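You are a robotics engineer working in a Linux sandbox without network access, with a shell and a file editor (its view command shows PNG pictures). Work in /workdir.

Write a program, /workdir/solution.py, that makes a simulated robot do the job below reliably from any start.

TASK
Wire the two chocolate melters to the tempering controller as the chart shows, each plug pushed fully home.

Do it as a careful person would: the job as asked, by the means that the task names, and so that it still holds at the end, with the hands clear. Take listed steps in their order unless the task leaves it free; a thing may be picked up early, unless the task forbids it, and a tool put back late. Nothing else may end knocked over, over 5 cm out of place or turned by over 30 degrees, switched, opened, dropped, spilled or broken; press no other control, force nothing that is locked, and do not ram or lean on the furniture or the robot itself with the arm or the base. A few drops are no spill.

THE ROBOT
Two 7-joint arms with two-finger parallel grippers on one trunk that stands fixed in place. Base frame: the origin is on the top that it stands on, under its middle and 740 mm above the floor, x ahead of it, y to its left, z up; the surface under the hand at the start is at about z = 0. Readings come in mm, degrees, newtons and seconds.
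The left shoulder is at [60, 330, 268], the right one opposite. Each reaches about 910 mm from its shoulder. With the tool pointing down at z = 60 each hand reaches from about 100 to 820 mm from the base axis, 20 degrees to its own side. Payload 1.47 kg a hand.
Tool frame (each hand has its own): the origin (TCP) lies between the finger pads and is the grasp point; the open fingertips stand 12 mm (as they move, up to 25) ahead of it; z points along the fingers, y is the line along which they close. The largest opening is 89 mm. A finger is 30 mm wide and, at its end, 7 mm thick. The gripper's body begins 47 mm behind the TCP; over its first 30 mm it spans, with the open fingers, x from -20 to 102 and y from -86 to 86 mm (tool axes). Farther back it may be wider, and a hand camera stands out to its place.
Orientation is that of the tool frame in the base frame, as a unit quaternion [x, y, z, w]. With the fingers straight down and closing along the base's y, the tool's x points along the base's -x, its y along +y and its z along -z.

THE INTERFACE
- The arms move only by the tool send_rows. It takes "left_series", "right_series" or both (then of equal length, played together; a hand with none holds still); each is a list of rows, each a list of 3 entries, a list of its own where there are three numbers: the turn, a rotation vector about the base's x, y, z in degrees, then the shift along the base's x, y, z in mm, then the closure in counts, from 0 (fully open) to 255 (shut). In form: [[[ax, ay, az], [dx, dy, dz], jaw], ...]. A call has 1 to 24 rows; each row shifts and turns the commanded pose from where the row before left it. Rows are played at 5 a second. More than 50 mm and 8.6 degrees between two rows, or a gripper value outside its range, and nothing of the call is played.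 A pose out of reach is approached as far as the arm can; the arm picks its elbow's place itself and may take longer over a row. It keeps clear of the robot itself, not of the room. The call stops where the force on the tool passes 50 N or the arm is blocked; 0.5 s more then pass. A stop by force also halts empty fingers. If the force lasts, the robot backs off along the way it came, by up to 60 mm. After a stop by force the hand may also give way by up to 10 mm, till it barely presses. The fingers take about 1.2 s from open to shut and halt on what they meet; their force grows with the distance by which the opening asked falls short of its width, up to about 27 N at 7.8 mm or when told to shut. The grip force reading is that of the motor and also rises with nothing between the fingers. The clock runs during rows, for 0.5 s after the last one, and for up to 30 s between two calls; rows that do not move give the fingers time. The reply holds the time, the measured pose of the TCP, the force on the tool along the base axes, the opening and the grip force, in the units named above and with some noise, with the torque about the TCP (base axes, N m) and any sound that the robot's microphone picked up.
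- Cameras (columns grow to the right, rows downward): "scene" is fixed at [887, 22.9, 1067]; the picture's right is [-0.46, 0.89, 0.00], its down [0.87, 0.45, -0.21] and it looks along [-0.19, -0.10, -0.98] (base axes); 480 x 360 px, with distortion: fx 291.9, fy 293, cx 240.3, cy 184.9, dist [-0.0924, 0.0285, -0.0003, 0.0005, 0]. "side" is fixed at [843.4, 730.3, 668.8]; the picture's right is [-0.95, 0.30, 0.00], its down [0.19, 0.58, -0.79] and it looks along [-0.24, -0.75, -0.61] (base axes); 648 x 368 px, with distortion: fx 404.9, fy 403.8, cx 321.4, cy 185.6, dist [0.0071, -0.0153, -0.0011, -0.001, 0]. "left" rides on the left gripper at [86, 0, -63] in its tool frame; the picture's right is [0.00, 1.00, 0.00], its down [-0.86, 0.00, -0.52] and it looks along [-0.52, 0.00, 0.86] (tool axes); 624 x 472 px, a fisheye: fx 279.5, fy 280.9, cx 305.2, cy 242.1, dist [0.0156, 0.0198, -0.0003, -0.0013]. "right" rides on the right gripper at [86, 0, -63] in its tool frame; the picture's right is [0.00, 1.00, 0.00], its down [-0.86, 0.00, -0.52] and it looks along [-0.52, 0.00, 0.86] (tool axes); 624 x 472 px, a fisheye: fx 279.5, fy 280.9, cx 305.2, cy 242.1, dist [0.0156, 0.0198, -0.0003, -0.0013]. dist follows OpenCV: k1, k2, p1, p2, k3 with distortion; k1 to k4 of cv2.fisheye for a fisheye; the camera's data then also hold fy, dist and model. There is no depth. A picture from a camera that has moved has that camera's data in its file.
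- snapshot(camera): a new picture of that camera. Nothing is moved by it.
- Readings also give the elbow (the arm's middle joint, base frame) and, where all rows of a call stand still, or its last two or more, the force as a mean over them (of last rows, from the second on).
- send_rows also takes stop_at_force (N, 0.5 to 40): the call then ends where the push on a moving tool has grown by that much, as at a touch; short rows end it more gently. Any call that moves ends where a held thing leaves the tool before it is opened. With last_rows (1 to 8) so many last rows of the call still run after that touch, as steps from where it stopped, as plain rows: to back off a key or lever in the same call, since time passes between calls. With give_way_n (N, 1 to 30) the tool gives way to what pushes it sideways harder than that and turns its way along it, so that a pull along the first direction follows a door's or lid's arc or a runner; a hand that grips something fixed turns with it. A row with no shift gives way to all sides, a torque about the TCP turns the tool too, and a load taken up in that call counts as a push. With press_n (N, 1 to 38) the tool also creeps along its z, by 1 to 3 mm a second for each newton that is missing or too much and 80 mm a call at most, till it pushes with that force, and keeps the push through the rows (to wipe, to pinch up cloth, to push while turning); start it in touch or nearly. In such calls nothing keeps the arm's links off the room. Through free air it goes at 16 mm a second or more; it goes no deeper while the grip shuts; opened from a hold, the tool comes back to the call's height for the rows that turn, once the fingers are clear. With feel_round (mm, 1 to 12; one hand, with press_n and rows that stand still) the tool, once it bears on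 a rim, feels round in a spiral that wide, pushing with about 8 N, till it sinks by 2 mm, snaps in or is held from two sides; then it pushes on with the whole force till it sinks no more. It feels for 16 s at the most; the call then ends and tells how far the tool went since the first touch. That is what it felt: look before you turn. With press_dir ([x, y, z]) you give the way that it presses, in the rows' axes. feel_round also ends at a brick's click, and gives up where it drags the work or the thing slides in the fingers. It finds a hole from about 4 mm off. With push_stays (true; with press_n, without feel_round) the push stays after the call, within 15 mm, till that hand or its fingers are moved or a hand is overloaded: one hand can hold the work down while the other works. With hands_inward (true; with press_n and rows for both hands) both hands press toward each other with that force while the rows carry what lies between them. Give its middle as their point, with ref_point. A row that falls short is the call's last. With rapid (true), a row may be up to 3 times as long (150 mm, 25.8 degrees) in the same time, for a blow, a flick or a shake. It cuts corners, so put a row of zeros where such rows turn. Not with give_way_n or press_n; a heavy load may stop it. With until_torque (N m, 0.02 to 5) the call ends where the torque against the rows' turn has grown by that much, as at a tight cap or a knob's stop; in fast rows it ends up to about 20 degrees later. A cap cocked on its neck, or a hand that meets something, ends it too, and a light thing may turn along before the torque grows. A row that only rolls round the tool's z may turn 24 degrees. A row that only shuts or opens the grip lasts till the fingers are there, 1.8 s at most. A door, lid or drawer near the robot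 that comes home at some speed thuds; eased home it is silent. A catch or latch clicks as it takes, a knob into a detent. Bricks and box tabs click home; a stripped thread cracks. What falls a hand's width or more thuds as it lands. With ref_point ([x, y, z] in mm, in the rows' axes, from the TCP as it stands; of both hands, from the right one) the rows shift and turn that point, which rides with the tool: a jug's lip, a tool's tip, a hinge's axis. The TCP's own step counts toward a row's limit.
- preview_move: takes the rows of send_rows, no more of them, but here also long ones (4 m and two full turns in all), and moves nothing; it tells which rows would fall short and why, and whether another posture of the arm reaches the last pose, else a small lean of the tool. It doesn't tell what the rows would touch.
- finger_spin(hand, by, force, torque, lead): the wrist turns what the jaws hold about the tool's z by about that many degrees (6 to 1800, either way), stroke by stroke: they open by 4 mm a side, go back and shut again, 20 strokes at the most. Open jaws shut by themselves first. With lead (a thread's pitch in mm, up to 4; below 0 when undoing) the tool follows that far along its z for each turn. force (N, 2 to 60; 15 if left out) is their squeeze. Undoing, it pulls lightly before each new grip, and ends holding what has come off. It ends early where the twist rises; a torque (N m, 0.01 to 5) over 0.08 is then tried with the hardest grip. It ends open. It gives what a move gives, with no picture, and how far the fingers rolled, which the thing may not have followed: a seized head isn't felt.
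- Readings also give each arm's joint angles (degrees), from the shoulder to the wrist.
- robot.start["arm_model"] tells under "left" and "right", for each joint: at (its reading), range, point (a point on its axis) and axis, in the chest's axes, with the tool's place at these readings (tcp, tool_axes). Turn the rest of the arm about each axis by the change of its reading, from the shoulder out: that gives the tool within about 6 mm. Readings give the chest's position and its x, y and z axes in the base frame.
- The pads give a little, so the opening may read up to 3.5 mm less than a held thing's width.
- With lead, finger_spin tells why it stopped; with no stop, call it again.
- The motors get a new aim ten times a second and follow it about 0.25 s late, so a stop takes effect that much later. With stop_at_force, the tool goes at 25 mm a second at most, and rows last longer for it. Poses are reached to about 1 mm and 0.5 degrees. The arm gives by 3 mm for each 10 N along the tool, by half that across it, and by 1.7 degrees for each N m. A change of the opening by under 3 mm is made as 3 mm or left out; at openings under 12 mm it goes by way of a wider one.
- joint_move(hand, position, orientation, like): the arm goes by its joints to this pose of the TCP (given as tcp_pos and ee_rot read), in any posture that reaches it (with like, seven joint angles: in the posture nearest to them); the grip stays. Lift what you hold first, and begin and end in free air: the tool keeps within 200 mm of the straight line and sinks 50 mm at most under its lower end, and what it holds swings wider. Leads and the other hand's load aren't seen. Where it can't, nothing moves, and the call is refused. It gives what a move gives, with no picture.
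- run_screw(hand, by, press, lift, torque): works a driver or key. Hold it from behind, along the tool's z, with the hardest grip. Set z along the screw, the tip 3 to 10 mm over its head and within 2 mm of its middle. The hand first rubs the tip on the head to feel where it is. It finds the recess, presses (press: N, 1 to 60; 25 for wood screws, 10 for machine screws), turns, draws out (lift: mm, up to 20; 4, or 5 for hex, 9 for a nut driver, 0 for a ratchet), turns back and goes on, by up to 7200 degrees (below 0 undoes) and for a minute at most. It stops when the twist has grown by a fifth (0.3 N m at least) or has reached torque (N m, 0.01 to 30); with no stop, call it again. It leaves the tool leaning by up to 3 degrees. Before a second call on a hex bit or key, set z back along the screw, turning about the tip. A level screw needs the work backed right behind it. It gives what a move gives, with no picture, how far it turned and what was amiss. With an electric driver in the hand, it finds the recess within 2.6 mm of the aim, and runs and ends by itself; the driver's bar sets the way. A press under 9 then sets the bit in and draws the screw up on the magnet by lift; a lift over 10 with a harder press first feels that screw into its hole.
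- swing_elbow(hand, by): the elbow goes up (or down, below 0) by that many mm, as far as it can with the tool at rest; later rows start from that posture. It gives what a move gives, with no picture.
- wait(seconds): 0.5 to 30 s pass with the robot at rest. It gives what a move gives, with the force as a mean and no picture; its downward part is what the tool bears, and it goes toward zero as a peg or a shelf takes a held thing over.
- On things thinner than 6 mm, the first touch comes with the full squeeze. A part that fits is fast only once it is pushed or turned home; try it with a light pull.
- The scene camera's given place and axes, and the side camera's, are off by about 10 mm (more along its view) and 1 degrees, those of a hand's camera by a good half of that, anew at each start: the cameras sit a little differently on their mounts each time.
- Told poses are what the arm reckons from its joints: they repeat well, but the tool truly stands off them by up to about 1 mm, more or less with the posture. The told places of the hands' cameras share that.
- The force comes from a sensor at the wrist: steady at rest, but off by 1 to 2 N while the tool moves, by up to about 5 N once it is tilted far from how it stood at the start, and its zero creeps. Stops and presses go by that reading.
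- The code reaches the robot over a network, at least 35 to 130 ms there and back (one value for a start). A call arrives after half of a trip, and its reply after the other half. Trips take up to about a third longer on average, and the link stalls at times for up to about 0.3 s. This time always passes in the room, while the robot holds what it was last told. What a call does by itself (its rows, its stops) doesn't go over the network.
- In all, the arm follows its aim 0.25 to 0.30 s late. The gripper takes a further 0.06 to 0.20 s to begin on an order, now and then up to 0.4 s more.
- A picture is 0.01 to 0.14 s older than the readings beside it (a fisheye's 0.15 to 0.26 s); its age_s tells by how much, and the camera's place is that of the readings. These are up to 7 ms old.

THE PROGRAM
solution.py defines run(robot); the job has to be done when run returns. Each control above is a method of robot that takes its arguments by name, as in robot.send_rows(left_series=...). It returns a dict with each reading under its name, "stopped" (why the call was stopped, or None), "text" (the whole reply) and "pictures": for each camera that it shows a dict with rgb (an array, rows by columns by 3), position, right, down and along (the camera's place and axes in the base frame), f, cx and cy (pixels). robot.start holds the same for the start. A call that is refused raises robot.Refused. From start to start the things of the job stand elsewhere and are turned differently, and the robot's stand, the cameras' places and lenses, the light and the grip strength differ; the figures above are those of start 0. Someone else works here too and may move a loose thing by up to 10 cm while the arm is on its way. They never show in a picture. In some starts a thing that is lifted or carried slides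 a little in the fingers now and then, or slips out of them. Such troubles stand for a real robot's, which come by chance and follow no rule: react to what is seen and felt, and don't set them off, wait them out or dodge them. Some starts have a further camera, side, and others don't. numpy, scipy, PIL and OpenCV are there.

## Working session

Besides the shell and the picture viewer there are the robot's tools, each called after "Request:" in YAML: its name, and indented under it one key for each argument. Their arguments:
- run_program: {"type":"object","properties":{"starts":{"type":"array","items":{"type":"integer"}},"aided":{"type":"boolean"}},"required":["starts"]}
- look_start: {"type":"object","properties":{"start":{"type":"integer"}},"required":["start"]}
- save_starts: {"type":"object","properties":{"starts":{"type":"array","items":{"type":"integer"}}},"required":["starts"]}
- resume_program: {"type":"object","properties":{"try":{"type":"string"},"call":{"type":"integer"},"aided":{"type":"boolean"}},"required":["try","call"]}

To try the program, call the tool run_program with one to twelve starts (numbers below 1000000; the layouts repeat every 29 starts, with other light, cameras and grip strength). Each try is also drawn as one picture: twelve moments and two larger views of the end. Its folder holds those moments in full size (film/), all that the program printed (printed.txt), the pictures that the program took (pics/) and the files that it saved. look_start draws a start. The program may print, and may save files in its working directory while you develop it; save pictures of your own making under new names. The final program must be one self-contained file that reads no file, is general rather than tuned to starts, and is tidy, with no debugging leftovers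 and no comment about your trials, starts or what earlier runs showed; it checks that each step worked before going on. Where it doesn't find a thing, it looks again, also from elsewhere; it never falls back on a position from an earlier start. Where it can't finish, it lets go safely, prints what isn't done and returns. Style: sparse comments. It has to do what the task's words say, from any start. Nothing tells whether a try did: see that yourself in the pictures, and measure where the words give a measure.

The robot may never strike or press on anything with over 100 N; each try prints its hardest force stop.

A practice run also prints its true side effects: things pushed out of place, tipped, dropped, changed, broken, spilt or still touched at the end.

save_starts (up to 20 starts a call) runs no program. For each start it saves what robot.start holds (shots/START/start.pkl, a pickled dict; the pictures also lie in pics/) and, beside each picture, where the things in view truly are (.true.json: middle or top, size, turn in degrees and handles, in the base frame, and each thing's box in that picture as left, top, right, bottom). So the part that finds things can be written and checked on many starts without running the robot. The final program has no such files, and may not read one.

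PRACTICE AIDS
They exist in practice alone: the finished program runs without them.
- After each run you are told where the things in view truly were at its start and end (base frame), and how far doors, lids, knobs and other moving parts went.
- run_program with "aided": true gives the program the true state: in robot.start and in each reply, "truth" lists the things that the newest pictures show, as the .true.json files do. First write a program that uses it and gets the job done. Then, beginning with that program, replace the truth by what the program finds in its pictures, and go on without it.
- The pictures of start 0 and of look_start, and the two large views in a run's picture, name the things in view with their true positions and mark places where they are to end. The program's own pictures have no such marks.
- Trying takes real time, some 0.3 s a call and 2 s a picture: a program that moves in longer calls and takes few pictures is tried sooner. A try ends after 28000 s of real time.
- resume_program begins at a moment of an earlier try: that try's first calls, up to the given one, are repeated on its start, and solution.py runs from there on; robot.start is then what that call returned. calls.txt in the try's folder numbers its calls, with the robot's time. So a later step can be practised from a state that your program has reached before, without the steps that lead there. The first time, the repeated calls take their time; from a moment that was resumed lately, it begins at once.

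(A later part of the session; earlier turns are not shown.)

```bash
cd /workdir && ls && wc -l src/*.py && cat mk.sh && cat src/head.py src/geo.py src/arm.py
```

```text
dev
mk.sh
pics
runs
shots
solution.py
src
src_old
start0
tmp
   92 src/arm.py
   89 src/geo.py
   11 src/head.py
  394 src/job.py
  193 src/motion.py
  206 src/scene.py
  307 src/see.py
   62 src/view.py
 1354 total
cd /workdir
python3 - "$1" <<'PY'
import sys
parts=[open('src/%s.py'%n).read().strip('\n') for n in 'head geo arm view see motion scene job'.split()]
s=parts[0]+'\n\n'+'\n\n\n'.join(parts[1:])+'\n'
if sys.argv[1]=='final': s=''.join(l for l in s.splitlines(True) if '#DBG' not in l)
else: s+='\n\n'+open('dev/dbg.py').read()
open('solution.py','w').write(s)
PY
import collections
import itertools
from dataclasses import dataclass

import cv2
import numpy as np
from scipy import ndimage
from scipy.optimize import least_squares
from scipy.spatial.distance import cdist
from scipy.spatial.transform import Rotation

# ---------------------------------------------------------------- the things, in mm

SOCKET_Z, RING_RADIUS = 45.0, 12.15
# all from the box's middle: sockets along the face, the face, the sides, and the back rim that a hand may press on
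MELTER = dict(colours=("red", "yellow"), depth=80, width=95, rim=66, height=129)
BOXES = {"controller": dict(sockets=(-78, -26, 26, 78), colours=("red", "red", "yellow", "yellow"),
                            depth=70, width=110, rim=45, height=103),
         "dark melter": dict(MELTER, sockets=(12, 64)),
         "white melter": dict(MELTER, sockets=(-64, -12))}
PLUGS = {"red": dict(radius=7.5, pin=9.5, cord=4.5), "yellow": dict(radius=6.25, pin=14.0, cord=3.5)}
BODY, TAIL, CORD_LENGTH, CORD_Z = 28.0, 38.0, 385.0, 3.0
CHART_LEAN, CHART_DOT_DROP = 20.0, 123.0
# the sockets as the chart draws them, and how far from its middle
CHART_DOTS = {("dark melter", 0): -171, ("dark melter", 1): -121, ("controller", 0): -67, ("controller", 1): -23,
              ("controller", 2): 21, ("controller", 3): 63, ("white melter", 0): 119, ("white melter", 1): 168}
RING_SEEN, PLUG_SEEN, CHART_SEEN, LINE_SEEN, NO_LINK = 0.17, 0.3, 0.2, 0.08, 30.0
WALL_DISTANCE, LEAST_GAP, GOOD_GAP = 620.0, 7.0, 15.0
FINGER_REACH, FINGER_HALF_WIDTH = 25.0, 15.0
UP = np.array([0.0, 0.0, 1.0])


# ---------------------------------------------------------------- geometry

def turn(vec):
    return Rotation.from_rotvec(vec).as_matrix()


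def turn_between(R0, R1):
    return Rotation.from_matrix(R1 @ np.swapaxes(R0, -1, -2)).as_rotvec()


def tool_down(yaw, lean=0.0, roll=0.0):
    """Fingers down, camera toward `yaw`; lean tips the wrist to the camera's side, roll to the right of it."""
    return Rotation.from_euler("ZYX", [yaw, lean, 180 + roll], degrees=True).as_matrix()


def heading(yaw):
    return np.array([np.cos(np.radians(yaw)), np.sin(np.radians(yaw)), 0.0])


def wrap(degrees):
    return (degrees + 180) % 360 - 180


def grid(*axes):
    return np.stack(np.meshgrid(*axes, indexing="ij"), -1).astype(float)


def place(points, pose):
    """Points of a thing's own frame in the base frame, for one pose (x, y, yaw) or a stack of them."""
    points, pose = np.asarray(points, float), np.asarray(pose, float)
    x, y, yaw = np.moveaxis(pose.reshape(pose.shape[:-1] + (1,) * (points.ndim - 1) + (3,)), -1, 0)
    c, s = np.cos(np.radians(yaw)), np.sin(np.radians(yaw))
    a, b, z = np.moveaxis(points, -1, 0)
    return np.stack([x + c * a - s * b, y + s * a + c * b, z + 0 * x], -1)


def climb(score, pose, step, rounds):
    """The best pose near a guess, by ever finer grids."""
    offsets = grid(*[np.arange(-3, 4)] * 3).reshape(-1, 3)
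    for k in range(rounds):
        poses = pose + offsets * step / 2 ** k
        scores = score(poses)
        pose = poses[scores.argmax()]
    return pose, scores.max()


def block(pose, centre, half, lean=0.0):
    """A cuboid (centre, axes, half sizes) given in the frame of a thing."""
    return place(centre, pose), Rotation.from_euler("ZY", [pose[2], lean], degrees=True).as_matrix(), np.array(half)


def block_gaps(points, blocks):
    """Distance of each point from the nearest of the blocks, below zero inside it."""
    gaps = np.full(points.shape[:-1], np.inf)
    for centre, axes, half in blocks:
        out = np.abs((points - centre) @ axes) - half
        gaps = np.minimum(gaps, np.linalg.norm(np.maximum(out, 0), axis=-1) + np.minimum(out.max(-1), 0))
    return gaps


def pose_steps(p0, R0, p1, R1, mm=40.0, degrees=8.0):
    vec = turn_between(R0, R1)
    n = int(max(1, np.ceil(np.linalg.norm(p1 - p0) / mm), np.ceil(np.degrees(np.linalg.norm(vec)) / degrees)))
    return [(p0 + (p1 - p0) * k / n, turn(vec * k / n) @ R0) for k in range(1, n + 1)]


def along_path(poses):
    return poses[:1] + [step for a, b in zip(poses, poses[1:]) for step in pose_steps(*a, *b, 30, 12)]
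# ---------------------------------------------------------------- arm model

ARM_LENGTH, WRIST_BACK = 722.0, 247.0
# link, centre (ahead, inward, up from the shoulder, arm upright and folded), radius
LINK_BALLS = np.array([
    [0, 0, 0, 0, 52], [0, 0, 45, 0, 50],
    [1, 0, 85, 0, 46], [1, 0, 85, 45, 46], [1, 0, 85, 90, 48], [1, 0, 85, 130, 50],
    [1, 0, 45, 130, 52], [1, 0, 0, 50, 50], [1, 0, 0, 90, 52], [1, 0, 0, 130, 52],
    [1, 0, 0, 170, 52], [1, 0, 0, 210, 52],
    [2, 10, -20, 245, 55], [2, 30, -45, 270, 55], [2, 52, -50, 293, 52],
    [3, 52, 10, 293, 50], [3, 52, 55, 293, 50], [3, 95, 55, 285, 52], [3, 130, 35, 255, 54],
    [3, 130, 10, 210, 52], [3, 130, 0, 165, 48], [3, 130, 0, 120, 46],
    [4, 130, 0, 80, 46], [4, 130, -30, 40, 44], [4, 130, -50, -5, 42], [4, 130, -50, -50, 44],
    [5, 130, 0, -50, 46], [5, 130, 35, -50, 44], [5, 170, 0, -50, 48], [5, 206, 0, -35, 48],
    [5, 206, 0, -80, 46], [5, 206, 0, -125, 44]], float)
UPPER_ARM = np.count_nonzero(LINK_BALLS[:, 0] < 2)
# centre in the tool frame, radius
HAND_BALLS = np.array([[0, 0, -140, 48], [0, 22, -90, 38], [0, -22, -90, 38], [0, 52, -60, 24], [0, -52, -60, 24],
                       [95, 0, -85, 26], [60, 0, -115, 22], [-42, 0, -108, 28], [0, 0, 0, 28]], float)
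# the hand more closely, as points on its outline; each part is given by x from, x to, half of y, z from, z to
HAND_PARTS = [(-15, 15, 22, -10, 25), (-15, 15, 40, -35, -10), (-20, 20, 66, -77, -47), (-34, 34, 56, -120, -80),
              (-42, 42, 54, -190, -120), (-60, -35, 20, -130, -86), (78, 116, 20, -105, -68)]
HAND_POINTS = np.vstack([grid([x0, x1], np.linspace(-y, y, 5), np.linspace(z0, z1, 5)).reshape(-1, 3)
                         for x0, x1, y, z0, z1 in HAND_PARTS])


class Arm:
    """Kinematics and a hull of balls, for many postures (rows of Q, radians) at once."""

    def __init__(self, start, side):
        model, chest = start["arm_model"][side], np.array(start["chest position"])
        self.inward = 1.0 if side == "right" else -1.0
        self.at = np.radians(model["at"])
        self.low, self.high = np.radians(np.array(model["range"]) + [3, -3]).T
        self.points = np.array(model["point"]) + chest
        self.axes = np.array(model["axis"]) / np.linalg.norm(model["axis"], axis=1)[:, None]
        self.cross = np.cross(np.eye(3), self.axes[:, None])
        self.tcp = np.array(model["tcp"]) + chest
        self.tool = Rotation.from_matrix(np.array(model["tool_axes"]).T).as_matrix()
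        link = LINK_BALLS[:, 0].astype(int)
        R, t = self.links(np.radians([[0, 0, 0, 180, 0, 0, 0]]))
        centres = self.points[1] + LINK_BALLS[:, 1:4] * [1, self.inward, 1]
        centres = np.einsum("nji,nj->ni", R[0, link], centres - t[0, link])
        self.centres = np.vstack([centres, self.tcp + HAND_BALLS[:, :3] @ self.tool.T])
        self.link = np.r_[link, [6] * len(HAND_BALLS)]
        self.radii = np.r_[LINK_BALLS[:, 4], HAND_BALLS[:, 3]]

    def links(self, Q):
        angle = (Q - self.at)[..., None, None]
        R = np.eye(3) + np.sin(angle) * self.cross + (1 - np.cos(angle)) * (self.cross @ self.cross)
        t = self.points - np.einsum("nkij,kj->nki", R, self.points)
        for i in range(1, 7):
            t[:, i] = np.einsum("nij,nj->ni", R[:, i - 1], t[:, i]) + t[:, i - 1]
            R[:, i] = R[:, i - 1] @ R[:, i]
        return R, t

    def pose(self, q):
        R, t = self.links(q[None])
        return R[0, 6] @ self.tcp + t[0, 6], R[0, 6] @ self.tool

    def balls(self, Q):
        R, t = self.links(Q)
        return np.einsum("nkij,kj->nki", R[:, self.link], self.centres) + t[:, self.link]

    def solve(self, Q, p, R, rounds=12):
        """Least joint motion to the pose, as the robot's own rows make it; also tells which got there."""
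        for _ in range(rounds):
            Rl, tl = self.links(Q)
            tcp = Rl[:, 6] @ self.tcp + tl[:, 6]
            err = np.c_[(p - tcp) / 1000, turn_between(Rl[:, 6] @ self.tool, R)]
            there = (err ** 2).sum(1) < 1e-6
            if there.all():
                break
            axes = np.einsum("nkij,kj->nki", Rl, self.axes)
            lever = (tcp[:, None] - np.einsum("nkij,kj->nki", Rl, self.points) - tl) / 1000
            Jt = np.concatenate([np.cross(axes, lever), axes], 2)
            step = (Jt @ np.linalg.solve(Jt.swapaxes(1, 2) @ Jt + 1e-5 * np.eye(6), err[..., None]))[..., 0]
            Q = np.clip(Q + step / np.maximum(1, np.abs(step).max(1, keepdims=True) / 0.35), self.low, self.high)
        return Q, there

    def may_reach(self, p, R):
        """A quick bound: the wrist has to lie within the arm's length of the shoulder."""
        return np.linalg.norm(p - WRIST_BACK * R[:, 2] - self.points[1]) < ARM_LENGTH

    def postures(self, p, R, near):
        """Elbow-up postures for a pose, with the upper arm's bulge on either side."""
        if not self.may_reach(p, R):
            return np.zeros((0, 7))
        seeds = [[j1, j2, j3, 90, 0, 60, 0] for swing in range(-54, 101, 14)
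                 for j1, j2, j3 in ((20 - swing, 40, swing), (200 - swing, -40, swing - 180))]
        Q, there = self.solve(np.vstack([np.radians(seeds), near]), p, R, 30)
        return Q[there & (Q[:, 0] > -1.1)]
```

```bash
cd /workdir && cat src/motion.py src/scene.py
```

```text
# ---------------------------------------------------------------- moving the arms

class Trouble(Exception):
    """A step did not work out."""


class Room:
    """What the arms keep clear of. Wide blocks stand in for the chart and the boxes until they are found."""

    def __init__(self):
        self.pole = block([0, 0, 0], [0, 0, 600], [45, 45, 600])
        self.chart = [block([250, 0, 0], [0, 0, 190], [85, 380, 190]), block([75, 0, 0], [0, 0, 190], [90, 160, 190])]
        self.boxes = [block([470, 0, 0], [0, 0, 65], [130, 480, 65])]
        self.middle = 0.0

    def set_chart(self, pose, doubt):
        self.chart = [block(pose, [-12, 0, 238], np.array([6, 210, 151]) + doubt, -CHART_LEAN)]

    def set_boxes(self, poses):
        self.boxes = [box_block(name, pose) for name, pose in poses.items()]
        self.middle = poses["controller"][1]

    def gap(self, balls, radii):
        """Least distance from the chart, the camera's pole and the wall on the right."""
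        wall = balls[..., 1] - self.middle + WALL_DISTANCE
        return (np.minimum(block_gaps(balls, self.chart + [self.pole]), wall) - radii).min(-1)

    def box_gap(self, balls, radii):
        return (block_gaps(balls, self.boxes) - radii).min(-1)

    def hand_gap(self, poses):
        """Least distance of a hand from the boxes, and of its body from the table's leads, along a path."""
        points = np.array([p + HAND_POINTS @ R.T for p, R in along_path(poses)])
        return min(block_gaps(points, self.boxes).min(), 4 * (points[:, HAND_POINTS[:, 2] < -45, 2].min() - 25))


class Link:
    """Calls the robot, and keeps its last readings and whether a plug was heard to snap in."""

    def __init__(self, robot):
        self.robot, self.state, self.snapped = robot, robot.start, False

    def call(self, name, **arguments):
        try:
            self.state = getattr(self.robot, name)(**arguments)
        except self.robot.Refused as refusal:
            raise Trouble("%s was refused: %s" % (name, refusal))
        self.snapped |= any(line.startswith("heard") and "snap" in line for line in self.state["text"].splitlines())
        debug_call(self, name, arguments)  #DBG
        return self.state["stopped"]


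class Hand:
    def __init__(self, link, room, side):
        self.link, self.room, self.side = link, room, side
        self.arm = Arm(link.robot.start, side)
        self.outward = -self.arm.inward
        self.mount = np.zeros(6)
        self.jaw = 0
        self.other = None

    pos = property(lambda self: np.array(self.link.state[self.side + "_tcp_pos"]))
    rot = property(lambda self: Rotation.from_quat(self.link.state[self.side + "_ee_rot"]).as_matrix())
    q = property(lambda self: np.radians(self.link.state[self.side + "_joint angles"]))
    force = property(lambda self: np.array(self.link.state[self.side + "_wrist_force"]))
    width = property(lambda self: self.link.state[self.side + "_width"])

    def rows(self, rows, **options):
        rows = [[np.degrees(vec).tolist(), np.asarray(shift, float).tolist(), self.jaw] for vec, shift in rows]
        return self.link.call("send_rows", **{self.side + "_series": rows}, **options)

    def rest(self, count=2, **options):
        return self.rows([(np.zeros(3), np.zeros(3))] * count, **options)

    def shift(self, vec):
        return self.rows([(np.zeros(3), vec)] + [(np.zeros(3), np.zeros(3))] * 2)

    def set_opening(self, width):
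        jaw = 255 if width == 0 else int(np.clip(155 + (35 - width) * 2.85, 0, 255))
        if jaw != self.jaw:
            self.jaw = jaw
            self.rest(1)

    def go(self, p, R=None, mm=40.0, **options):
        """A straight move; tells why it was stopped, if it was."""
        p0, R0 = self.pos, self.rot
        R = R0 if R is None else R
        n = len(pose_steps(p0, R0, p, R, mm))
        for first in range(0, n, 24):
            stopped = self.rows([(turn_between(R0, R) / n, (p - p0) / n)] * min(24, n - first), **options)
            if stopped:
                return stopped
        return None

    def move(self, p, R=None, **options):
        """A straight move that has to get there."""
        stopped = self.go(p, R, **options)
        if not stopped and np.linalg.norm(self.pos - p) > 3:
            stopped = self.rest() or self.go(p, R, **options)
        if stopped or np.linalg.norm(self.pos - p) > 4:
            raise Trouble("the %s hand did not get to %s: %s" % (self.side, np.round(p), stopped or "out of reach"))

    def room_gap(self, Q):
        """Least distance of the arm from the things of the room, for each posture; the hand may be at a box."""
        balls, radii, n = self.arm.balls(Q), self.arm.radii, len(LINK_BALLS)
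        return np.minimum(self.room.gap(balls, radii), self.room.box_gap(balls[:, :n], radii[:n]))

    def arm_gaps(self, Q, others):
        """Least distance between this arm in each posture and the other one in each of its."""
        mine, theirs = self.arm.balls(Q)[:, UPPER_ARM:], self.other.arm.balls(others)[:, UPPER_ARM:]
        radii = self.arm.radii[UPPER_ARM:]
        d = cdist(mine.reshape(-1, 3), theirs.reshape(-1, 3)).reshape(len(Q), len(radii), len(others), -1)
        return (d - radii[:, None, None] - radii).min((1, 3))

    def gap(self, Q):
        return np.minimum(self.room_gap(Q), self.arm_gaps(Q, self.other.q[None])[:, 0])

    def free_gap(self, Q):
        """Least distance from anything, the table and the leads on it included."""
        balls, radii = self.arm.balls(Q), self.arm.radii
        return np.minimum.reduce([self.room.gap(balls, radii), self.room.box_gap(balls, radii),
                                  (balls[..., 2] - radii).min(1) - 35, self.arm_gaps(Q, self.other.q[None])[:, 0]])

    def follow(self, Q, poses, gap):
        """The postures that get through the poses by rows: as they begin and end, and their least gap."""
        end, least = Q, np.full(len(Q), np.inf)
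        for p, R in along_path(poses):
            if len(Q):
                end, there = self.arm.solve(end, p, R)
                least = np.minimum(least, gap(end))
                keep = there & (least > LEAST_GAP)
                Q, end, least = Q[keep], end[keep], least[keep]
        return Q, end, least

    def way_margin(self, way):
        """Worst lack of room along joint moves; more room is wanted the farther from their ends."""
        Q = np.vstack([np.linspace(a, b, 2 + int(np.abs(b - a).max() / 0.06)) for a, b in zip(way, way[1:])])
        gaps = self.free_gap(Q)
        run = np.r_[0, np.cumsum(np.abs(np.diff(Q[:, :6], axis=0)).max(1))]
        wanted = np.minimum(np.minimum(gaps[0] + 30 * run, gaps[-1] + 30 * (run[-1] - run)), 45)
        return (45 * (gaps - wanted) / np.maximum(wanted, 10)).min()

    def find_way(self, goal):
        start, rng = self.q, np.random.default_rng(0)
        way = [start, goal]
        best = self.way_margin(way)
        for attempt in range(600):
            if best > -5 - attempt / 40:
                break
            spread = (0.15 + attempt / 800) * np.array([1, 0.6, 1, 0.6, 0.6, 0.6, 0.3])
            if attempt % 3 == 2 and len(way) > 2:
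                vias = way[1:-1] + rng.normal(0, 0.3, (len(way) - 2, 7)) * spread
            else:
                shares = rng.random((1, 1)) if attempt % 3 else np.array([[0.1], [0.9]])
                vias = start + (goal - start) * shares + rng.normal(0, 1, (len(shares), 7)) * spread
            trial = [start, *np.clip(vias, self.arm.low, self.arm.high), goal]
            margin = self.way_margin(trial)
            if margin > best:
                best, way = margin, trial
        debug("   way", self.side, len(way), attempt, round(best), np.degrees(goal).round())  #DBG
        return way if best > -22 else None

    def travel(self, goals):
        """Joint moves to the first of the postures with a free way, short enough to stay on that way."""
        way = next(filter(None, map(self.find_way, goals[:3])), None)
        if way is None:
            raise Trouble("no free way for the %s arm" % self.side)
        for a, b in zip(way, way[1:]):
            for q in np.linspace(a, b, 2 + int(np.abs(b - a).max() / 0.9))[1:]:
                p, R = self.arm.pose(q)
                stopped = self.link.call("joint_move", hand=self.side, position=p.tolist(), like=np.degrees(q).tolist(),
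                                         orientation=Rotation.from_matrix(R).as_quat().tolist())
                if stopped:
                    raise Trouble("the %s arm was stopped: %s" % (self.side, stopped))

    def merit(self, Q, gaps):
        """Room counts up to a point; beyond it, a short way and joints off their limits."""
        limit = np.minimum(Q - self.arm.low, self.arm.high - Q).min(1)
        return np.minimum(gaps, 45) - 3 * np.abs(Q - self.q)[:, :6].max(1) - 60 * np.maximum(0.25 - limit, 0)

    def reach(self, p, R):
        """Travel to a pose in free air, or to one a little higher or farther out if that has more room."""
        for least, offset in itertools.product((25, LEAST_GAP), ([0, 0, 0], [0, 0, 40], [-20, 60, 40], [-40, 120, 70])):
            Q = self.arm.postures(np.add(p, np.multiply(offset, [1, self.outward, 1])), R, self.q)
            gaps = self.free_gap(Q) if len(Q) else np.zeros(0)
            if (gaps > least).any():
                Q, gaps = Q[gaps > least], gaps[gaps > least]
                return self.travel(Q[np.argsort(-self.merit(Q, gaps))])
        raise Trouble("the %s arm has no room at %s" % (self.side, np.round(p)))

    def look(self):
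        self.link.call("wait", seconds=0.5)
        return View(self.link.robot.snapshot(camera=self.side)["pictures"][self.side], self.mount)
# ---------------------------------------------------------------- what is where

class Scene:
    """Looks with the hands' cameras and keeps track of the boxes and the plugs."""

    def __init__(self, hands, room):
        self.hands, self.room = hands, room
        self.boxes, self.views = {}, []
        self.leads = []     # pairs of sockets to be joined
        self.plugs = {}     # for each empty socket the loose plug that belongs in it
        self.entered = set()    # sockets with a plug in them
        self.home = set()   # those of them where it is known to be fully home

    def look_from(self, hand, p, R):
        try:
            hand.reach(p, R)
        except Trouble as trouble:
            debug("  no look:", trouble)  #DBG
            return []
        return [hand.look()]

    def park(self, hand):
        hand.reach([540, self.room.middle + hand.outward * 430, 330], tool_down(0))

    def seat(self, socket, out=0.0):
        """A plug in a socket, or `out` in front of it."""
        pose = self.boxes[socket[0]]
        front = place(socket_point(*socket) + [out, 0, 0], pose)
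        return Plug(socket_colour(socket), np.r_[front[:2], pose[2]], SOCKET_Z)

    def blocks(self):
        return self.room.boxes + [block(self.seat(socket).pose, [22, 0, SOCKET_Z], [24, 7, 7]) for socket in self.entered]

    def chart_views(self):
        for x, y, z, yaw, lean in ((440, 260, 375, 25, 35), (480, 170, 400, 10, 30), (460, 340, 350, 40, 40)):
            for hand in self.hands:
                for view in self.look_from(hand, [x, hand.outward * y, z], tool_down(hand.outward * yaw, lean)):
                    yield hand, view

    def table_views(self):
        """Rounds of pictures of the boxes' faces and of the table in front of them."""
        face = self.boxes["controller"][0] + BOXES["controller"]["depth"] if self.boxes else 510
        left, right = self.hands
        for x, z, lean, spots in ((125, 255, -4, ((left, 240), (right, -240))),
                                  (130, 220, -18, ((right, -400), (left, 70))),
                                  (130, 220, -18, ((left, 400), (right, -70))),
                                  (110, 190, 5, ((right, -180), (left, 180)))):
            yield [(hand, view) for hand, y in spots
                   for view in self.look_from(hand, [min(face + x, 660), self.room.middle + y, z], tool_down(0, lean))]

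    def get_bearings(self):
        """Find the chart and the boxes, calibrate the cameras on the sockets, and read the wiring."""
        more_charts, charts, fits = self.chart_views(), [], []
        for hand, view in more_charts:
            charts.append((hand, view))
            fits.append(find_chart([view]))
            if len(fits) >= 2 and max(fit[1] for fit in fits) > CHART_SEEN:
                break
        else:
            raise Trouble("the chart was not found")
        chart = max(fits, key=lambda fit: fit[1])[0]
        self.room.set_chart(chart, 6)

        shots = []
        for more in self.table_views():
            shots += more
            boxes = find_boxes([view for _, view in shots]) if shots else {}
            if len(boxes) == len(BOXES):
                break
        else:
            raise Trouble("the melters and the controller were not all found")
        self.boxes = boxes
        self.room.set_boxes(boxes)
        self.calibrate(shots)

        for hand, view in charts:
            view.set_mount(hand.mount)
        chart = find_chart([view for _, view in charts], chart)[0]
        self.room.set_chart(chart, 0)
        for _, view in itertools.chain(charts, more_charts):
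            self.leads, clearness = read_chart(view, find_chart([view], chart)[0])
            if clearness > LINE_SEEN:
                debug("chart", chart, self.leads, clearness)  #DBG
                return
        self.leads = []
        raise Trouble("the chart could not be read")

    def calibrate(self, shots):
        face = self.boxes["controller"][0] + BOXES["controller"]["depth"]
        for hand in self.hands:
            self.park(hand.other)
            for x, y, z, yaw, lean in ((130, 130, 230, 0, 0), (90, 210, 150, 45, 0), (90, 80, 150, -45, 0), (70, 130, 110, 0, 15)):
                p = [face + x, self.room.middle + hand.outward * y, z]
                shots += [(hand, view) for view in self.look_from(hand, p, tool_down(hand.outward * yaw, lean))]
        cameras = [[view for owner, view in shots if owner is hand] for hand in self.hands]
        for reach in (20, 6):
            sightings = sight_rings([view for _, view in shots], self.boxes, reach)
            self.boxes, mounts, errors = adjust(sightings, self.boxes, cameras)
        debug("calibrated", len(errors), np.median(errors), mounts, self.boxes)  #DBG
        if np.count_nonzero(errors < 2) < 16:
            raise Trouble("the sockets were not seen well enough")
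        for hand, mount in zip(self.hands, mounts):
            hand.mount = mount
        self.room.set_boxes(self.boxes)

    def survey(self):
        """Look at the table afresh, and from elsewhere while something is missing or in doubt."""
        self.views, found = [], {colour: [] for colour in PLUGS}
        for hand in self.hands:
            hand.set_opening(89)
        for shots in self.table_views():
            views = [view for _, view in shots]
            self.views += views
            if not views:
                continue
            sure = self.locate_boxes()
            self.entered = {socket for socket in self.entered if shows_plug(self.views, self.seat(socket))}
            self.home &= self.entered
            plugs = {}
            for colour in PLUGS:
                if any(socket_colour(socket) == colour for socket in self.empty_sockets()):
                    for view in views:
                        found[colour] += [(plug, np.linalg.norm(plug.at(0) - view.pos))
                                          for plug in find_plugs(view, colour, self.blocks(), view.pos, 380)]
                    ranges = dict(found[colour])
                    choice, margin = self.sort_plugs(colour, distinct(ranges, lambda p: p.quality - ranges[p] / 600))
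                    plugs.update(choice)
                    sure &= margin > 2 and all(choice.values())
            if sure:
                break
        if not self.views:
            raise Trouble("the table could not be looked at")
        self.plugs = plugs
        debug_survey(self)  #DBG

    def locate_boxes(self):
        def sight(poses):
            sightings = sight_rings(self.views, poses, 12)
            return sightings, [name for name in BOXES if len({s[2] for s in sightings if s[1] == name}) < 2]

        poses = self.boxes
        sightings, lost = sight(poses)
        if lost:
            poses = {**poses, **{name: pose for name, pose in find_boxes(self.views, poses).items() if name in lost}}
            sightings, lost = sight(poses)
        fitted = adjust(sightings, poses)[0] if sightings else {}
        for name, pose in fitted.items():
            points = [socket_point(name, index) for index in (0, -1)]
            if name not in lost and np.abs(place(points, pose) - place(points, self.boxes[name])).max() > 2:
                debug("  box moved", name, self.boxes[name], pose)  #DBG
                self.boxes[name] = pose
        self.room.set_boxes(self.boxes)
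        return not any(socket[0] in lost for socket in self.empty_sockets())

    def empty_sockets(self):
        return [socket for lead in self.leads for socket in lead if socket not in self.entered]

    def sort_plugs(self, colour, found):
        """Which plug goes to which socket, so that each lead joins a pair; and by how much that pairing wins."""
        sockets = [socket for socket in self.empty_sockets() if socket_colour(socket) == colour]
        leads = [lead for lead in self.leads if set(lead) & set(sockets)]
        seated = {socket: self.seat(socket) for lead in leads for socket in lead if socket in self.entered}
        found = found[:len(sockets) + 2]
        ends = found + list(seated.values())
        links = np.zeros((len(ends), len(ends)))
        if len(leads) > 1 or len(found) != len(sockets):
            for i, end in enumerate(ends):
                near = sorted(self.views, key=lambda view: np.linalg.norm(view.pos - end.at(100)))[:3]
                links[i] = np.min([link_costs(view, end, ends) for view in near], 0)
        links = np.minimum(links, links.T)

        def cost(plugs, lead):
            a, b = (plugs[socket] for socket in lead)
            total = links[ends.index(a), ends.index(b)] if a and b else NO_LINK / 2
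            before = [self.plugs[socket] for socket in lead if self.plugs.get(socket)]
            if a and b and not self.plugs:
                total += min(abs(wrap(a.pose[2] - b.pose[2])) / 10, 2)
                total += min(abs((a.at(0) - b.at(0)) @ heading(a.pose[2])) / 15, 2)
            for socket in lead:
                plug = plugs[socket]
                if plug and socket in sockets:
                    total += (np.linalg.norm(plug.at(0) - self.seat(socket).at(0)) / 300) ** 2
                    total += 20 * max(0.55 - plug.quality, 0)
                    total += min([np.linalg.norm(plug.at(0) - old.at(0)) / 30 for old in before] + [3])
            return total

        pairings = {}
        for choice in itertools.permutations(found + [None] * min(len(sockets), 2 + len(sockets) - len(found)), len(sockets)):
            plugs = {**seated, **dict(zip(sockets, choice))}
            key = frozenset(frozenset(plugs[socket] for socket in lead) for lead in leads)
            total = sum(cost(plugs, lead) for lead in leads)
            if total < pairings.get(key, (np.inf,))[0]:
                pairings[key] = total, dict(zip(sockets, choice))
        ranked = sorted(pairings.values(), key=lambda entry: entry[0]) + [(np.inf, None)]
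        debug("  sorted", colour, len(found), "of", len(sockets), np.array([r[0] for r in ranked[:3]]), [round(p.quality, 2) for p in found])  #DBG
        return ranked[0][1], ranked[1][0] - ranked[0][0]

    def look_again(self, hand, plug):
        """The plug as the hand above it sees it now."""
        view = hand.look()
        self.views.append(view)
        seen = refit_plug(view, plug.colour, fit_plug(view, plug.colour, plug.pose, plug.height, 2.4, 1)[0])
        debug_hover(self, plug, seen)  #DBG
        if seen.quality < PLUG_SEEN or np.linalg.norm(seen.at(BODY / 2) - plug.at(BODY / 2)) > 10:
            raise Trouble("the %s plug is not where it was" % plug.colour)
        return seen
```

```bash
cd /workdir && cat src/job.py
```

```text
# ---------------------------------------------------------------- planning

@dataclass
class Grip:
    """How a hand takes a plug: how far behind its front, with what lean, how far turned off its axis,
    and how far it then rolls about that axis toward its own shoulder."""
    hand: Hand
    back: float = 23.0
    lean: float = 3.0
    skew: float = 0.0
    roll: float = 0.0

    def pose(self, plug):
        lean = np.radians(self.lean)
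        tips = plug.height - PLUGS[plug.colour]["radius"] + 1.3
        z = tips + FINGER_REACH * np.cos(lean) + FINGER_HALF_WIDTH * abs(np.sin(lean))
        return np.r_[plug.at(self.back)[:2], z], tool_down(plug.pose[2] + self.skew, self.lean)

    def above(self, plug):
        p, R = self.pose(plug)
        return p - 80 * R[:, 2] + (PLUGS[plug.colour]["radius"] - plug.height) * UP, R

    def rolled(self, plug, rise=0.0):
        p, R = self.pose(plug)
        spin = turn(-heading(plug.pose[2]) * np.radians(self.roll) * self.hand.outward)
        return plug.at(0) + spin @ (p - plug.at(0)) + rise * UP, spin @ R

    def opening(self, plug):
        skew = np.radians(self.skew)
        return 13 + 2 * PLUGS[plug.colour]["radius"] / abs(np.cos(skew)) + 2 * FINGER_HALF_WIDTH * abs(np.tan(skew))

    def way_down(self, plug):
        p, R = self.above(plug)
        entry = [(p + 80 * UP, R)] if self.hand.room.hand_gap([(p, R)]) < 40 or plug.height > 20 else []
        return entry + [(p, R), self.pose(plug)]

    def laying(self, spot):
        """The pose that lays the gripped plug down, with the hand upright again."""
        p, R = Grip(self.hand, self.back, skew=180 * round(self.skew / 180)).pose(spot)
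        return p + 22 * abs(np.sin(np.radians(self.lean - 3))) * UP, R

    def clutter(self, views, plug):
        """How much of other cords and plugs lies where the fingers would go."""
        p, half = self.pose(plug)[0], self.opening(plug) / 2 + 8
        zone = grid(np.arange(-16, 17, 2), np.arange(-half, half + 1, 2), [CORD_Z, 16, 30]).reshape(-1, 3)
        zone = place(zone, [*p[:2], plug.pose[2] + self.skew])
        return np.count_nonzero(coloured(views, zone[plug.distance(zone) > PLUGS[plug.colour]["radius"] + 3.5]))


@dataclass
class Plan:
    """A grip, the postures to start it from (best first), and a spot if the plug is only to be laid elsewhere."""
    grip: Grip
    postures: np.ndarray
    gap: float
    spot: Plug = None


class Planner:
    """Finds grips and postures for bringing a plug into one socket."""

    def __init__(self, scene, socket):
        self.scene, self.socket, self.room = scene, socket, scene.room
        self.holds = {hand: self.find_holds(hand) for hand in scene.hands}
        grips = [(2 * (back - 23) + abs(lean - 3) + roll / 2, Grip(hand, back, lean, 0, roll)) for hand, back, lean, roll
                 in itertools.product(scene.hands, (23, 29), (3, 10, -8), (0, 18, 30))]
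        self.grips = sorted((entry for entry in grips if self.can_insert(entry[1])), key=lambda entry: entry[0])

    def find_holds(self, hand):
        """Postures in which shut fingers press on the box behind the socket: above it, on it, their gap and cost."""
        name, index = self.socket
        box, pose, found = BOXES[name], self.scene.boxes[name], [(np.zeros((0, 7)),) * 2 + (np.zeros(0),) * 2]
        for offset, roll, facing in itertools.product((0, -35, 35, -70, 70), (0, 15, 30, 45), (1, -1)):
            along = box["sockets"][index] + offset
            R = tool_down(pose[2] + 90 - 90 * facing, 0, -facing * hand.outward * roll)
            p = place([-box["rim"], along, box["height"]], pose) - FINGER_REACH * R[:, 2]
            if abs(along) < box["width"] - 25:
                postures = hand.arm.postures(p + 60 * UP, R, hand.q)
                above, down, gaps = hand.follow(postures, [(p + 60 * UP, R), (p, R)], hand.room_gap)
                found.append((above, down, gaps, np.full(len(gaps), abs(offset) / 10 + roll / 20)))
        return [np.concatenate(part) for part in zip(*found)]

    def hold_gaps(self, hand, Q):
        """The room that each hold of the other hand has, for each posture of this one."""
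        above, down, gaps, _ = self.holds[hand.other]
        return np.minimum(np.minimum(hand.arm_gaps(Q, above), hand.arm_gaps(Q, down)), gaps)

    def way_in(self, grip):
        """Over the other leads, down in front of the socket, and home."""
        pin = PLUGS[socket_colour(self.socket)]["pin"]
        return [grip.rolled(self.scene.seat(self.socket, out), rise) for out, rise in ((pin + 30, 45), (pin + 9, 0), (0, 0))]

    def can_insert(self, grip):
        way = self.way_in(grip)
        if not len(self.holds[grip.hand.other][0]) or self.room.hand_gap(way) < 2:
            return False
        _, end, gaps = grip.hand.follow(grip.hand.arm.postures(*way[1], grip.hand.q), way[1:], grip.hand.room_gap)
        return len(end) and self.hold_gaps(grip.hand, end).max() > LEAST_GAP

    def insertion(self, plug, clutter=None):
        """The best way to bring the plug straight into the socket; the plain grip wins if it has room."""
        best = (-np.inf, None)
        for cost, grip in self.grips:
            if best[0] > 80 - cost:
                break
            hand, path, way_in = grip.hand, grip.way_down(plug), self.way_in(grip)
            if plug.height < 20:
                path += [grip.above(plug), way_in[0]]
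            if (not hand.arm.may_reach(*path[0]) or self.room.hand_gap(path) < (2 if plug.height > 20 else 5)
                    or clutter is not None and grip.clutter(self.scene.views, plug) > clutter):
                continue
            Q, end, gaps = hand.follow(hand.arm.postures(*path[0], hand.q), path + way_in[1:], hand.room_gap)
            if len(Q):
                gaps = np.minimum(gaps, self.hold_gaps(hand, end).max(1))
                merits = hand.merit(Q, gaps) + hand.merit(end, gaps) - cost
                order = [k for k in np.argsort(-merits) if gaps[k] > LEAST_GAP]
                if order and merits[order[0]] > best[0]:
                    best = merits[order[0]], Plan(grip, Q[order], gaps[order[0]])
        return best[1]

    def spots(self):
        """Places on the table to lay the plug, the clearest and nearest to the socket first."""
        seat = self.scene.seat(self.socket)
        offsets = grid(np.arange(50, 190, 20), np.arange(-240, 241, 24), [0, -35, 35, -70, 70, 180]).reshape(-1, 3)
        poses = np.c_[place(offsets, seat.pose)[:, :2], seat.pose[2] + offsets[:, 2]]
        zone = place(grid(np.arange(-14, 56, 3), np.arange(-27, 28, 3), [CORD_Z]).reshape(-1, 3), poses)
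        costs = (coloured(self.scene.views, zone).sum(1) / 3 + np.hypot(offsets[:, 0] - 70, offsets[:, 1]) / 100
                 + np.abs(offsets[:, 2]) / 50)
        clear = block_gaps(zone, self.room.boxes).min(1) > 25
        for other in set(next(lead for lead in self.scene.leads if self.socket in lead)) & self.scene.entered:
            tails = place([TAIL, 0, 0], poses)
            clear &= np.linalg.norm(tails - self.scene.seat(other).at(TAIL), axis=1) < 0.75 * CORD_LENGTH
        return [Plug(seat.colour, poses[k], PLUGS[seat.colour]["radius"]) for k in np.argsort(costs) if clear[k]]

    def shift(self, plug, least, clutter=None):
        """A way to lay an awkward plug where it can be taken for the socket."""
        spots, usable = self.spots()[:150], {}
        ways = itertools.product((3, -8, 18, -18, -30, -45), (0, -20, 20, -40, 40), (0, 180), (14, 26, 4))
        for lean, skew, flip, back in sorted(ways, key=lambda w: abs(w[0]) + abs(w[1]) + w[2] / 4 + abs(w[3] - 14)):
            for hand in sorted(self.scene.hands, key=lambda hand: -hand.outward * plug.pose[1]):
                grip = Grip(hand, back, lean, skew + flip)
                path = grip.way_down(plug) + [grip.above(plug)]
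                if (not hand.arm.may_reach(*path[0]) or self.room.hand_gap(path) < 5
                        or clutter is not None and grip.clutter(self.scene.views, plug) > clutter):
                    continue
                Q, _, gaps = hand.follow(hand.arm.postures(*path[0], hand.q), path, hand.room_gap)
                Q = Q[gaps > least]
                for spot in spots if len(Q) else []:
                    p, R = grip.laying(spot)
                    way = [path[-1], (p + 70 * UP, R), (p, R)]
                    if usable.get(spot, True) and hand.arm.may_reach(*way[1]) and self.room.hand_gap(way) > 10:
                        starts, _, gaps = hand.follow(Q, path + way[1:], hand.room_gap)
                        if (gaps > least).any():
                            if spot not in usable:
                                onward = self.insertion(spot)
                                usable[spot] = bool(onward and onward.gap > least + 3)
                            if usable[spot]:
                                return Plan(grip, starts[np.argsort(-hand.merit(starts, gaps))], gaps.max(), spot)
        return None

    def plan(self, plug, clutter=None):
        direct = self.insertion(plug, clutter)
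        if plug.height > 20 or direct and direct.gap > GOOD_GAP:
            return direct
        return self.shift(plug, GOOD_GAP, clutter) or direct or self.shift(plug, LEAST_GAP, clutter)


# ---------------------------------------------------------------- the job

class Job:
    def __init__(self, robot):
        self.link, self.room = Link(robot), Room()
        self.hands = left, right = [Hand(self.link, self.room, side) for side in ("left", "right")]
        left.other, right.other = right, left
        self.scene = Scene(self.hands, self.room)
        self.tries = collections.Counter()

    def run(self):
        for hand in self.hands:
            hand.go(np.r_[hand.pos[:2] + [40, 0], 470])
        self.scene.get_bearings()
        for _ in range(40):
            self.scene.survey()
            socket = self.next_socket()
            if socket is None:
                return
            self.tries[socket] += 1
            debug("==", socket, self.link.state["time_s"])  #DBG
            try:
                self.connect(socket)
            except Trouble as trouble:
                print("%s, socket %d: %s" % (socket[0], socket[1] + 1, trouble))
                self.let_go()

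    def next_socket(self):
        """Finish a lead that is begun; else take the one whose loop will lie on the fewest loose plugs."""
        scene = self.scene

        def covers(lead):
            a, b = (scene.seat(socket).at(TAIL)[:2] for socket in lead)
            out, radius = heading(scene.boxes["controller"][2])[:2], np.linalg.norm(b - a) / 2
            angles = np.linspace(0, np.pi, 30)[:, None]
            bow = (a + b) / 2 + (a - b) / 2 * np.cos(angles) + out * radius * np.sin(angles)
            loop = np.vstack([np.linspace(end, end + out * (CORD_LENGTH - np.pi * radius) / 2, 8) for end in (a, b)]
                             + [bow + out * (CORD_LENGTH - np.pi * radius) / 2])
            others = [plug.at(20)[:2] for socket, plug in scene.plugs.items() if plug and socket not in lead]
            return np.maximum(1 - cdist(others, loop).min(1) / 50, 0).sum() if others else 0

        def rank(entry):
            socket, other = entry
            mate = scene.plugs.get(other)
            span = np.linalg.norm(scene.seat(socket).at(0) - mate.at(0)) if mate else 0
            return (self.tries[socket] // 3, socket not in scene.entered, other not in scene.entered,
                    round(covers(sorted(entry)), 3), socket[0] == other[0], -span)

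        wanted = [(socket, other) for lead in scene.leads for socket, other in (lead, lead[::-1])
                  if socket not in scene.home and self.tries[socket] < 9
                  and (socket in scene.entered or scene.plugs.get(socket))]
        return min(wanted, key=rank)[0] if wanted else None

    def connect(self, socket):
        scene, planner = self.scene, Planner(self.scene, socket)
        plug = scene.seat(socket, 6) if socket in scene.entered else scene.plugs[socket]
        plan = planner.plan(plug)
        for attempt in range(3):
            if plan is None:
                raise Trouble("the %s plug cannot be reached" % plug.colour)
            debug("  grip", plan.grip.hand.side, plan.grip.back, plan.grip.lean, plan.grip.skew, plug.pose, plan.spot and plan.spot.pose)  #DBG
            self.hover(plan, plug, socket)
            if socket in scene.entered:
                break
            plug = scene.look_again(plan.grip.hand, plug)
            debug("  clutter", plan.grip.clutter(scene.views, plug))  #DBG
            if plan.grip.clutter(scene.views, plug) <= 4 or attempt == 2:
                break
            clearer = planner.plan(plug, 4)
            if clearer is None:
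                break
            plan = clearer
            self.rise(plan.grip.hand)
            self.rise(plan.grip.hand.other)
        self.take(plan.grip, plug)
        if plan.spot:
            self.lay_down(plan.grip, plan.spot)
            return
        try:
            self.insert(plan.grip, planner)
        except Trouble:
            self.rise(plan.grip.hand.other)
            self.give_back(plan.grip, plug, socket)
            raise

    def hover(self, plan, plug, socket):
        hand = plan.grip.hand
        self.scene.park(hand.other)
        hand.set_opening(plan.grip.opening(plug))
        hand.travel(plan.postures)
        hand.move(*plan.grip.above(plug))

    def take(self, grip, plug):
        hand, (p, R) = grip.hand, grip.pose(plug)
        hand.move(p - 32 * R[:, 2], R, mm=25)
        stopped = hand.go(p, R, mm=5, stop_at_force=6)
        if stopped and hand.pos[2] > p[2] + 3.5:
            raise Trouble("the fingers met something over the plug")
        if stopped:
            hand.shift(0.7 * UP)
        hand.set_opening(0)
        hand.rest()
        if not self.holds_plug(hand, plug.colour):
            raise Trouble("the fingers closed to %.1f mm, not on the plug alone" % hand.width)
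        if plug.height < 20:
            hand.move(*grip.above(plug), mm=10, stop_at_force=8)

    def holds_plug(self, hand, colour):
        return -3.5 < hand.width - 2 * PLUGS[colour]["radius"] < 1.5

    def lay_down(self, grip, spot):
        hand, (p, R) = grip.hand, grip.laying(spot)
        hand.move(p + 70 * UP, R, mm=10, stop_at_force=8)
        hand.go(p + 1.5 * UP, R, mm=5, stop_at_force=4)
        hand.set_opening(30)
        self.rise(hand)

    def give_back(self, grip, plug, socket):
        """After a failed try, lay the plug on the table again unless it is in the socket or lost."""
        hand = grip.hand
        if socket not in self.scene.entered and self.holds_plug(hand, plug.colour):
            hand.go(hand.pos + 20 * heading(self.scene.seat(socket).pose[2]), mm=5, stop_at_force=15)
            hand.go(np.r_[hand.pos[:2], grip.above(plug)[0][2]], mm=10, stop_at_force=8)
            self.lay_down(grip, plug)

    def insert(self, grip, planner):
        hand, socket = grip.hand, planner.socket
        seat = self.scene.seat(socket)
        over, ready, home = planner.way_in(grip)
        if socket not in self.scene.entered:
            hand.move(*over, mm=10, stop_at_force=8)
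            hand.move(*ready, mm=10, stop_at_force=6)
        self.hold_box(hand.other, planner)
        self.link.snapped = False
        if socket not in self.scene.entered:
            self.find_hole(hand, seat, ready, home[0])
            self.scene.entered.add(socket)
        self.push_home(hand, heading(seat.pose[2]), home[0])
        self.scene.home.add(socket)
        hand.set_opening(30)
        hand.go(hand.pos + 8 * heading(seat.pose[2]) + 45 * UP, mm=15)
        self.rise(hand.other)
        self.rise(hand)

    def hold_box(self, hand, planner):
        above, _, _, costs = planner.holds[hand]
        gaps = planner.hold_gaps(hand.other, hand.other.q[None])[0]
        if gaps.max() < LEAST_GAP:
            raise Trouble("there is no room to hold the box")
        merits = np.where(gaps >= LEAST_GAP, hand.merit(above, gaps) - costs, -np.inf)
        debug("  hold", gaps[merits.argmax()].round(), gaps.max().round(), costs[merits.argmax()])  #DBG
        hand.set_opening(0)
        hand.travel(above[np.argsort(-merits)[:np.isfinite(merits).sum()]])
        top = hand.pos - 60 * UP
        hand.move(top + 14 * UP, mm=20)
        hand.rest()
        if not hand.go(top - 10 * UP, mm=4, stop_at_force=5):
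            raise Trouble("the box is not under the holding hand")
        hand.rest(8, press_n=25, press_dir=[0, 0, -1], push_stays=True)

    def find_hole(self, hand, seat, ready, home):
        """Bring the pin into the socket's hole, feeling round for it where it meets the face."""
        out, pin = heading(seat.pose[2]), PLUGS[seat.colour]["pin"]
        side = np.cross(UP, out)
        for offset in (0 * UP, 5 * UP, -5 * UP, 5 * side, -5 * side):
            hand.go(ready[0] + offset, ready[1], mm=5)
            hand.rest()
            if not self.holds_plug(hand, seat.colour):
                raise Trouble("the plug slipped out of the fingers")
            hand.go(home + offset - 3 * out, ready[1], mm=3, stop_at_force=3)
            touch = (hand.pos - home) @ out
            debug("  touch", touch, pin)  #DBG
            if self.link.snapped or touch < pin - 4:
                return
            hand.rest(3, press_n=6, press_dir=(-out).tolist(), feel_round=7)
            left = (hand.pos - home) @ out
            debug("  felt", left, place(hand.pos - home, [0, 0, -seat.pose[2]]))  #DBG
            if self.link.snapped or left < min(touch - 2.5, pin):
                return
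            hand.go(hand.pos + 10 * out, mm=5)
        raise Trouble("the socket's hole was not found")

    def push_home(self, hand, out, home):
        """Push straight in, step by step and giving way to side forces, until the plug snaps home."""
        hand.rest()
        push = hand.force @ out
        for _ in range(30):
            if self.link.snapped or push > 44 or (hand.pos - home) @ out < -9:
                break
            across = hand.force - push * out
            hand.shift(-1.2 * out + np.clip(0.08 * across, -1, 1) - 0.3 * UP * (push > 3))
            push = hand.force @ out
        debug("  pushed", self.link.snapped, push, (hand.pos - home) @ out, hand.force)  #DBG
        hand.shift(0.11 * max(push, 0) * out)
        if not self.link.snapped and not self.withstands_pull(hand, out):
            raise Trouble("the plug did not go home")

    def withstands_pull(self, hand, out):
        before = hand.pos
        hand.rest(4, press_n=3, press_dir=out.tolist())
        return (hand.pos - before) @ out < 3

    def rise(self, hand):
        if hand.pos[2] < 185 or hand.force[2] > 10:
            hand.go(np.r_[hand.pos[:2], max(hand.pos[2] + 50, 190 if self.room.hand_gap([(hand.pos, hand.rot)]) < 60 else 120)], mm=20)

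    def let_go(self):
        for hand in self.hands:
            if hand.jaw == 255 and hand.width > 2 or hand.pos[2] < 100:
                hand.set_opening(max(30, hand.width + 10))
            self.rise(hand)


def run(robot):
    job = Job(robot)
    debug_start(job)  #DBG
    try:
        job.run()
    except Trouble as trouble:
        print("Stopped:", trouble)
        job.let_go()
    undone = [socket for lead in job.scene.leads for socket in lead if socket not in job.scene.home]
    if not job.scene.leads:
        print("Not done: nothing is wired.")
    for name, index in undone:
        print("Not done: no plug is home in socket %d of the %s." % (index + 1, name))
    debug_end(job)  #DBG
```

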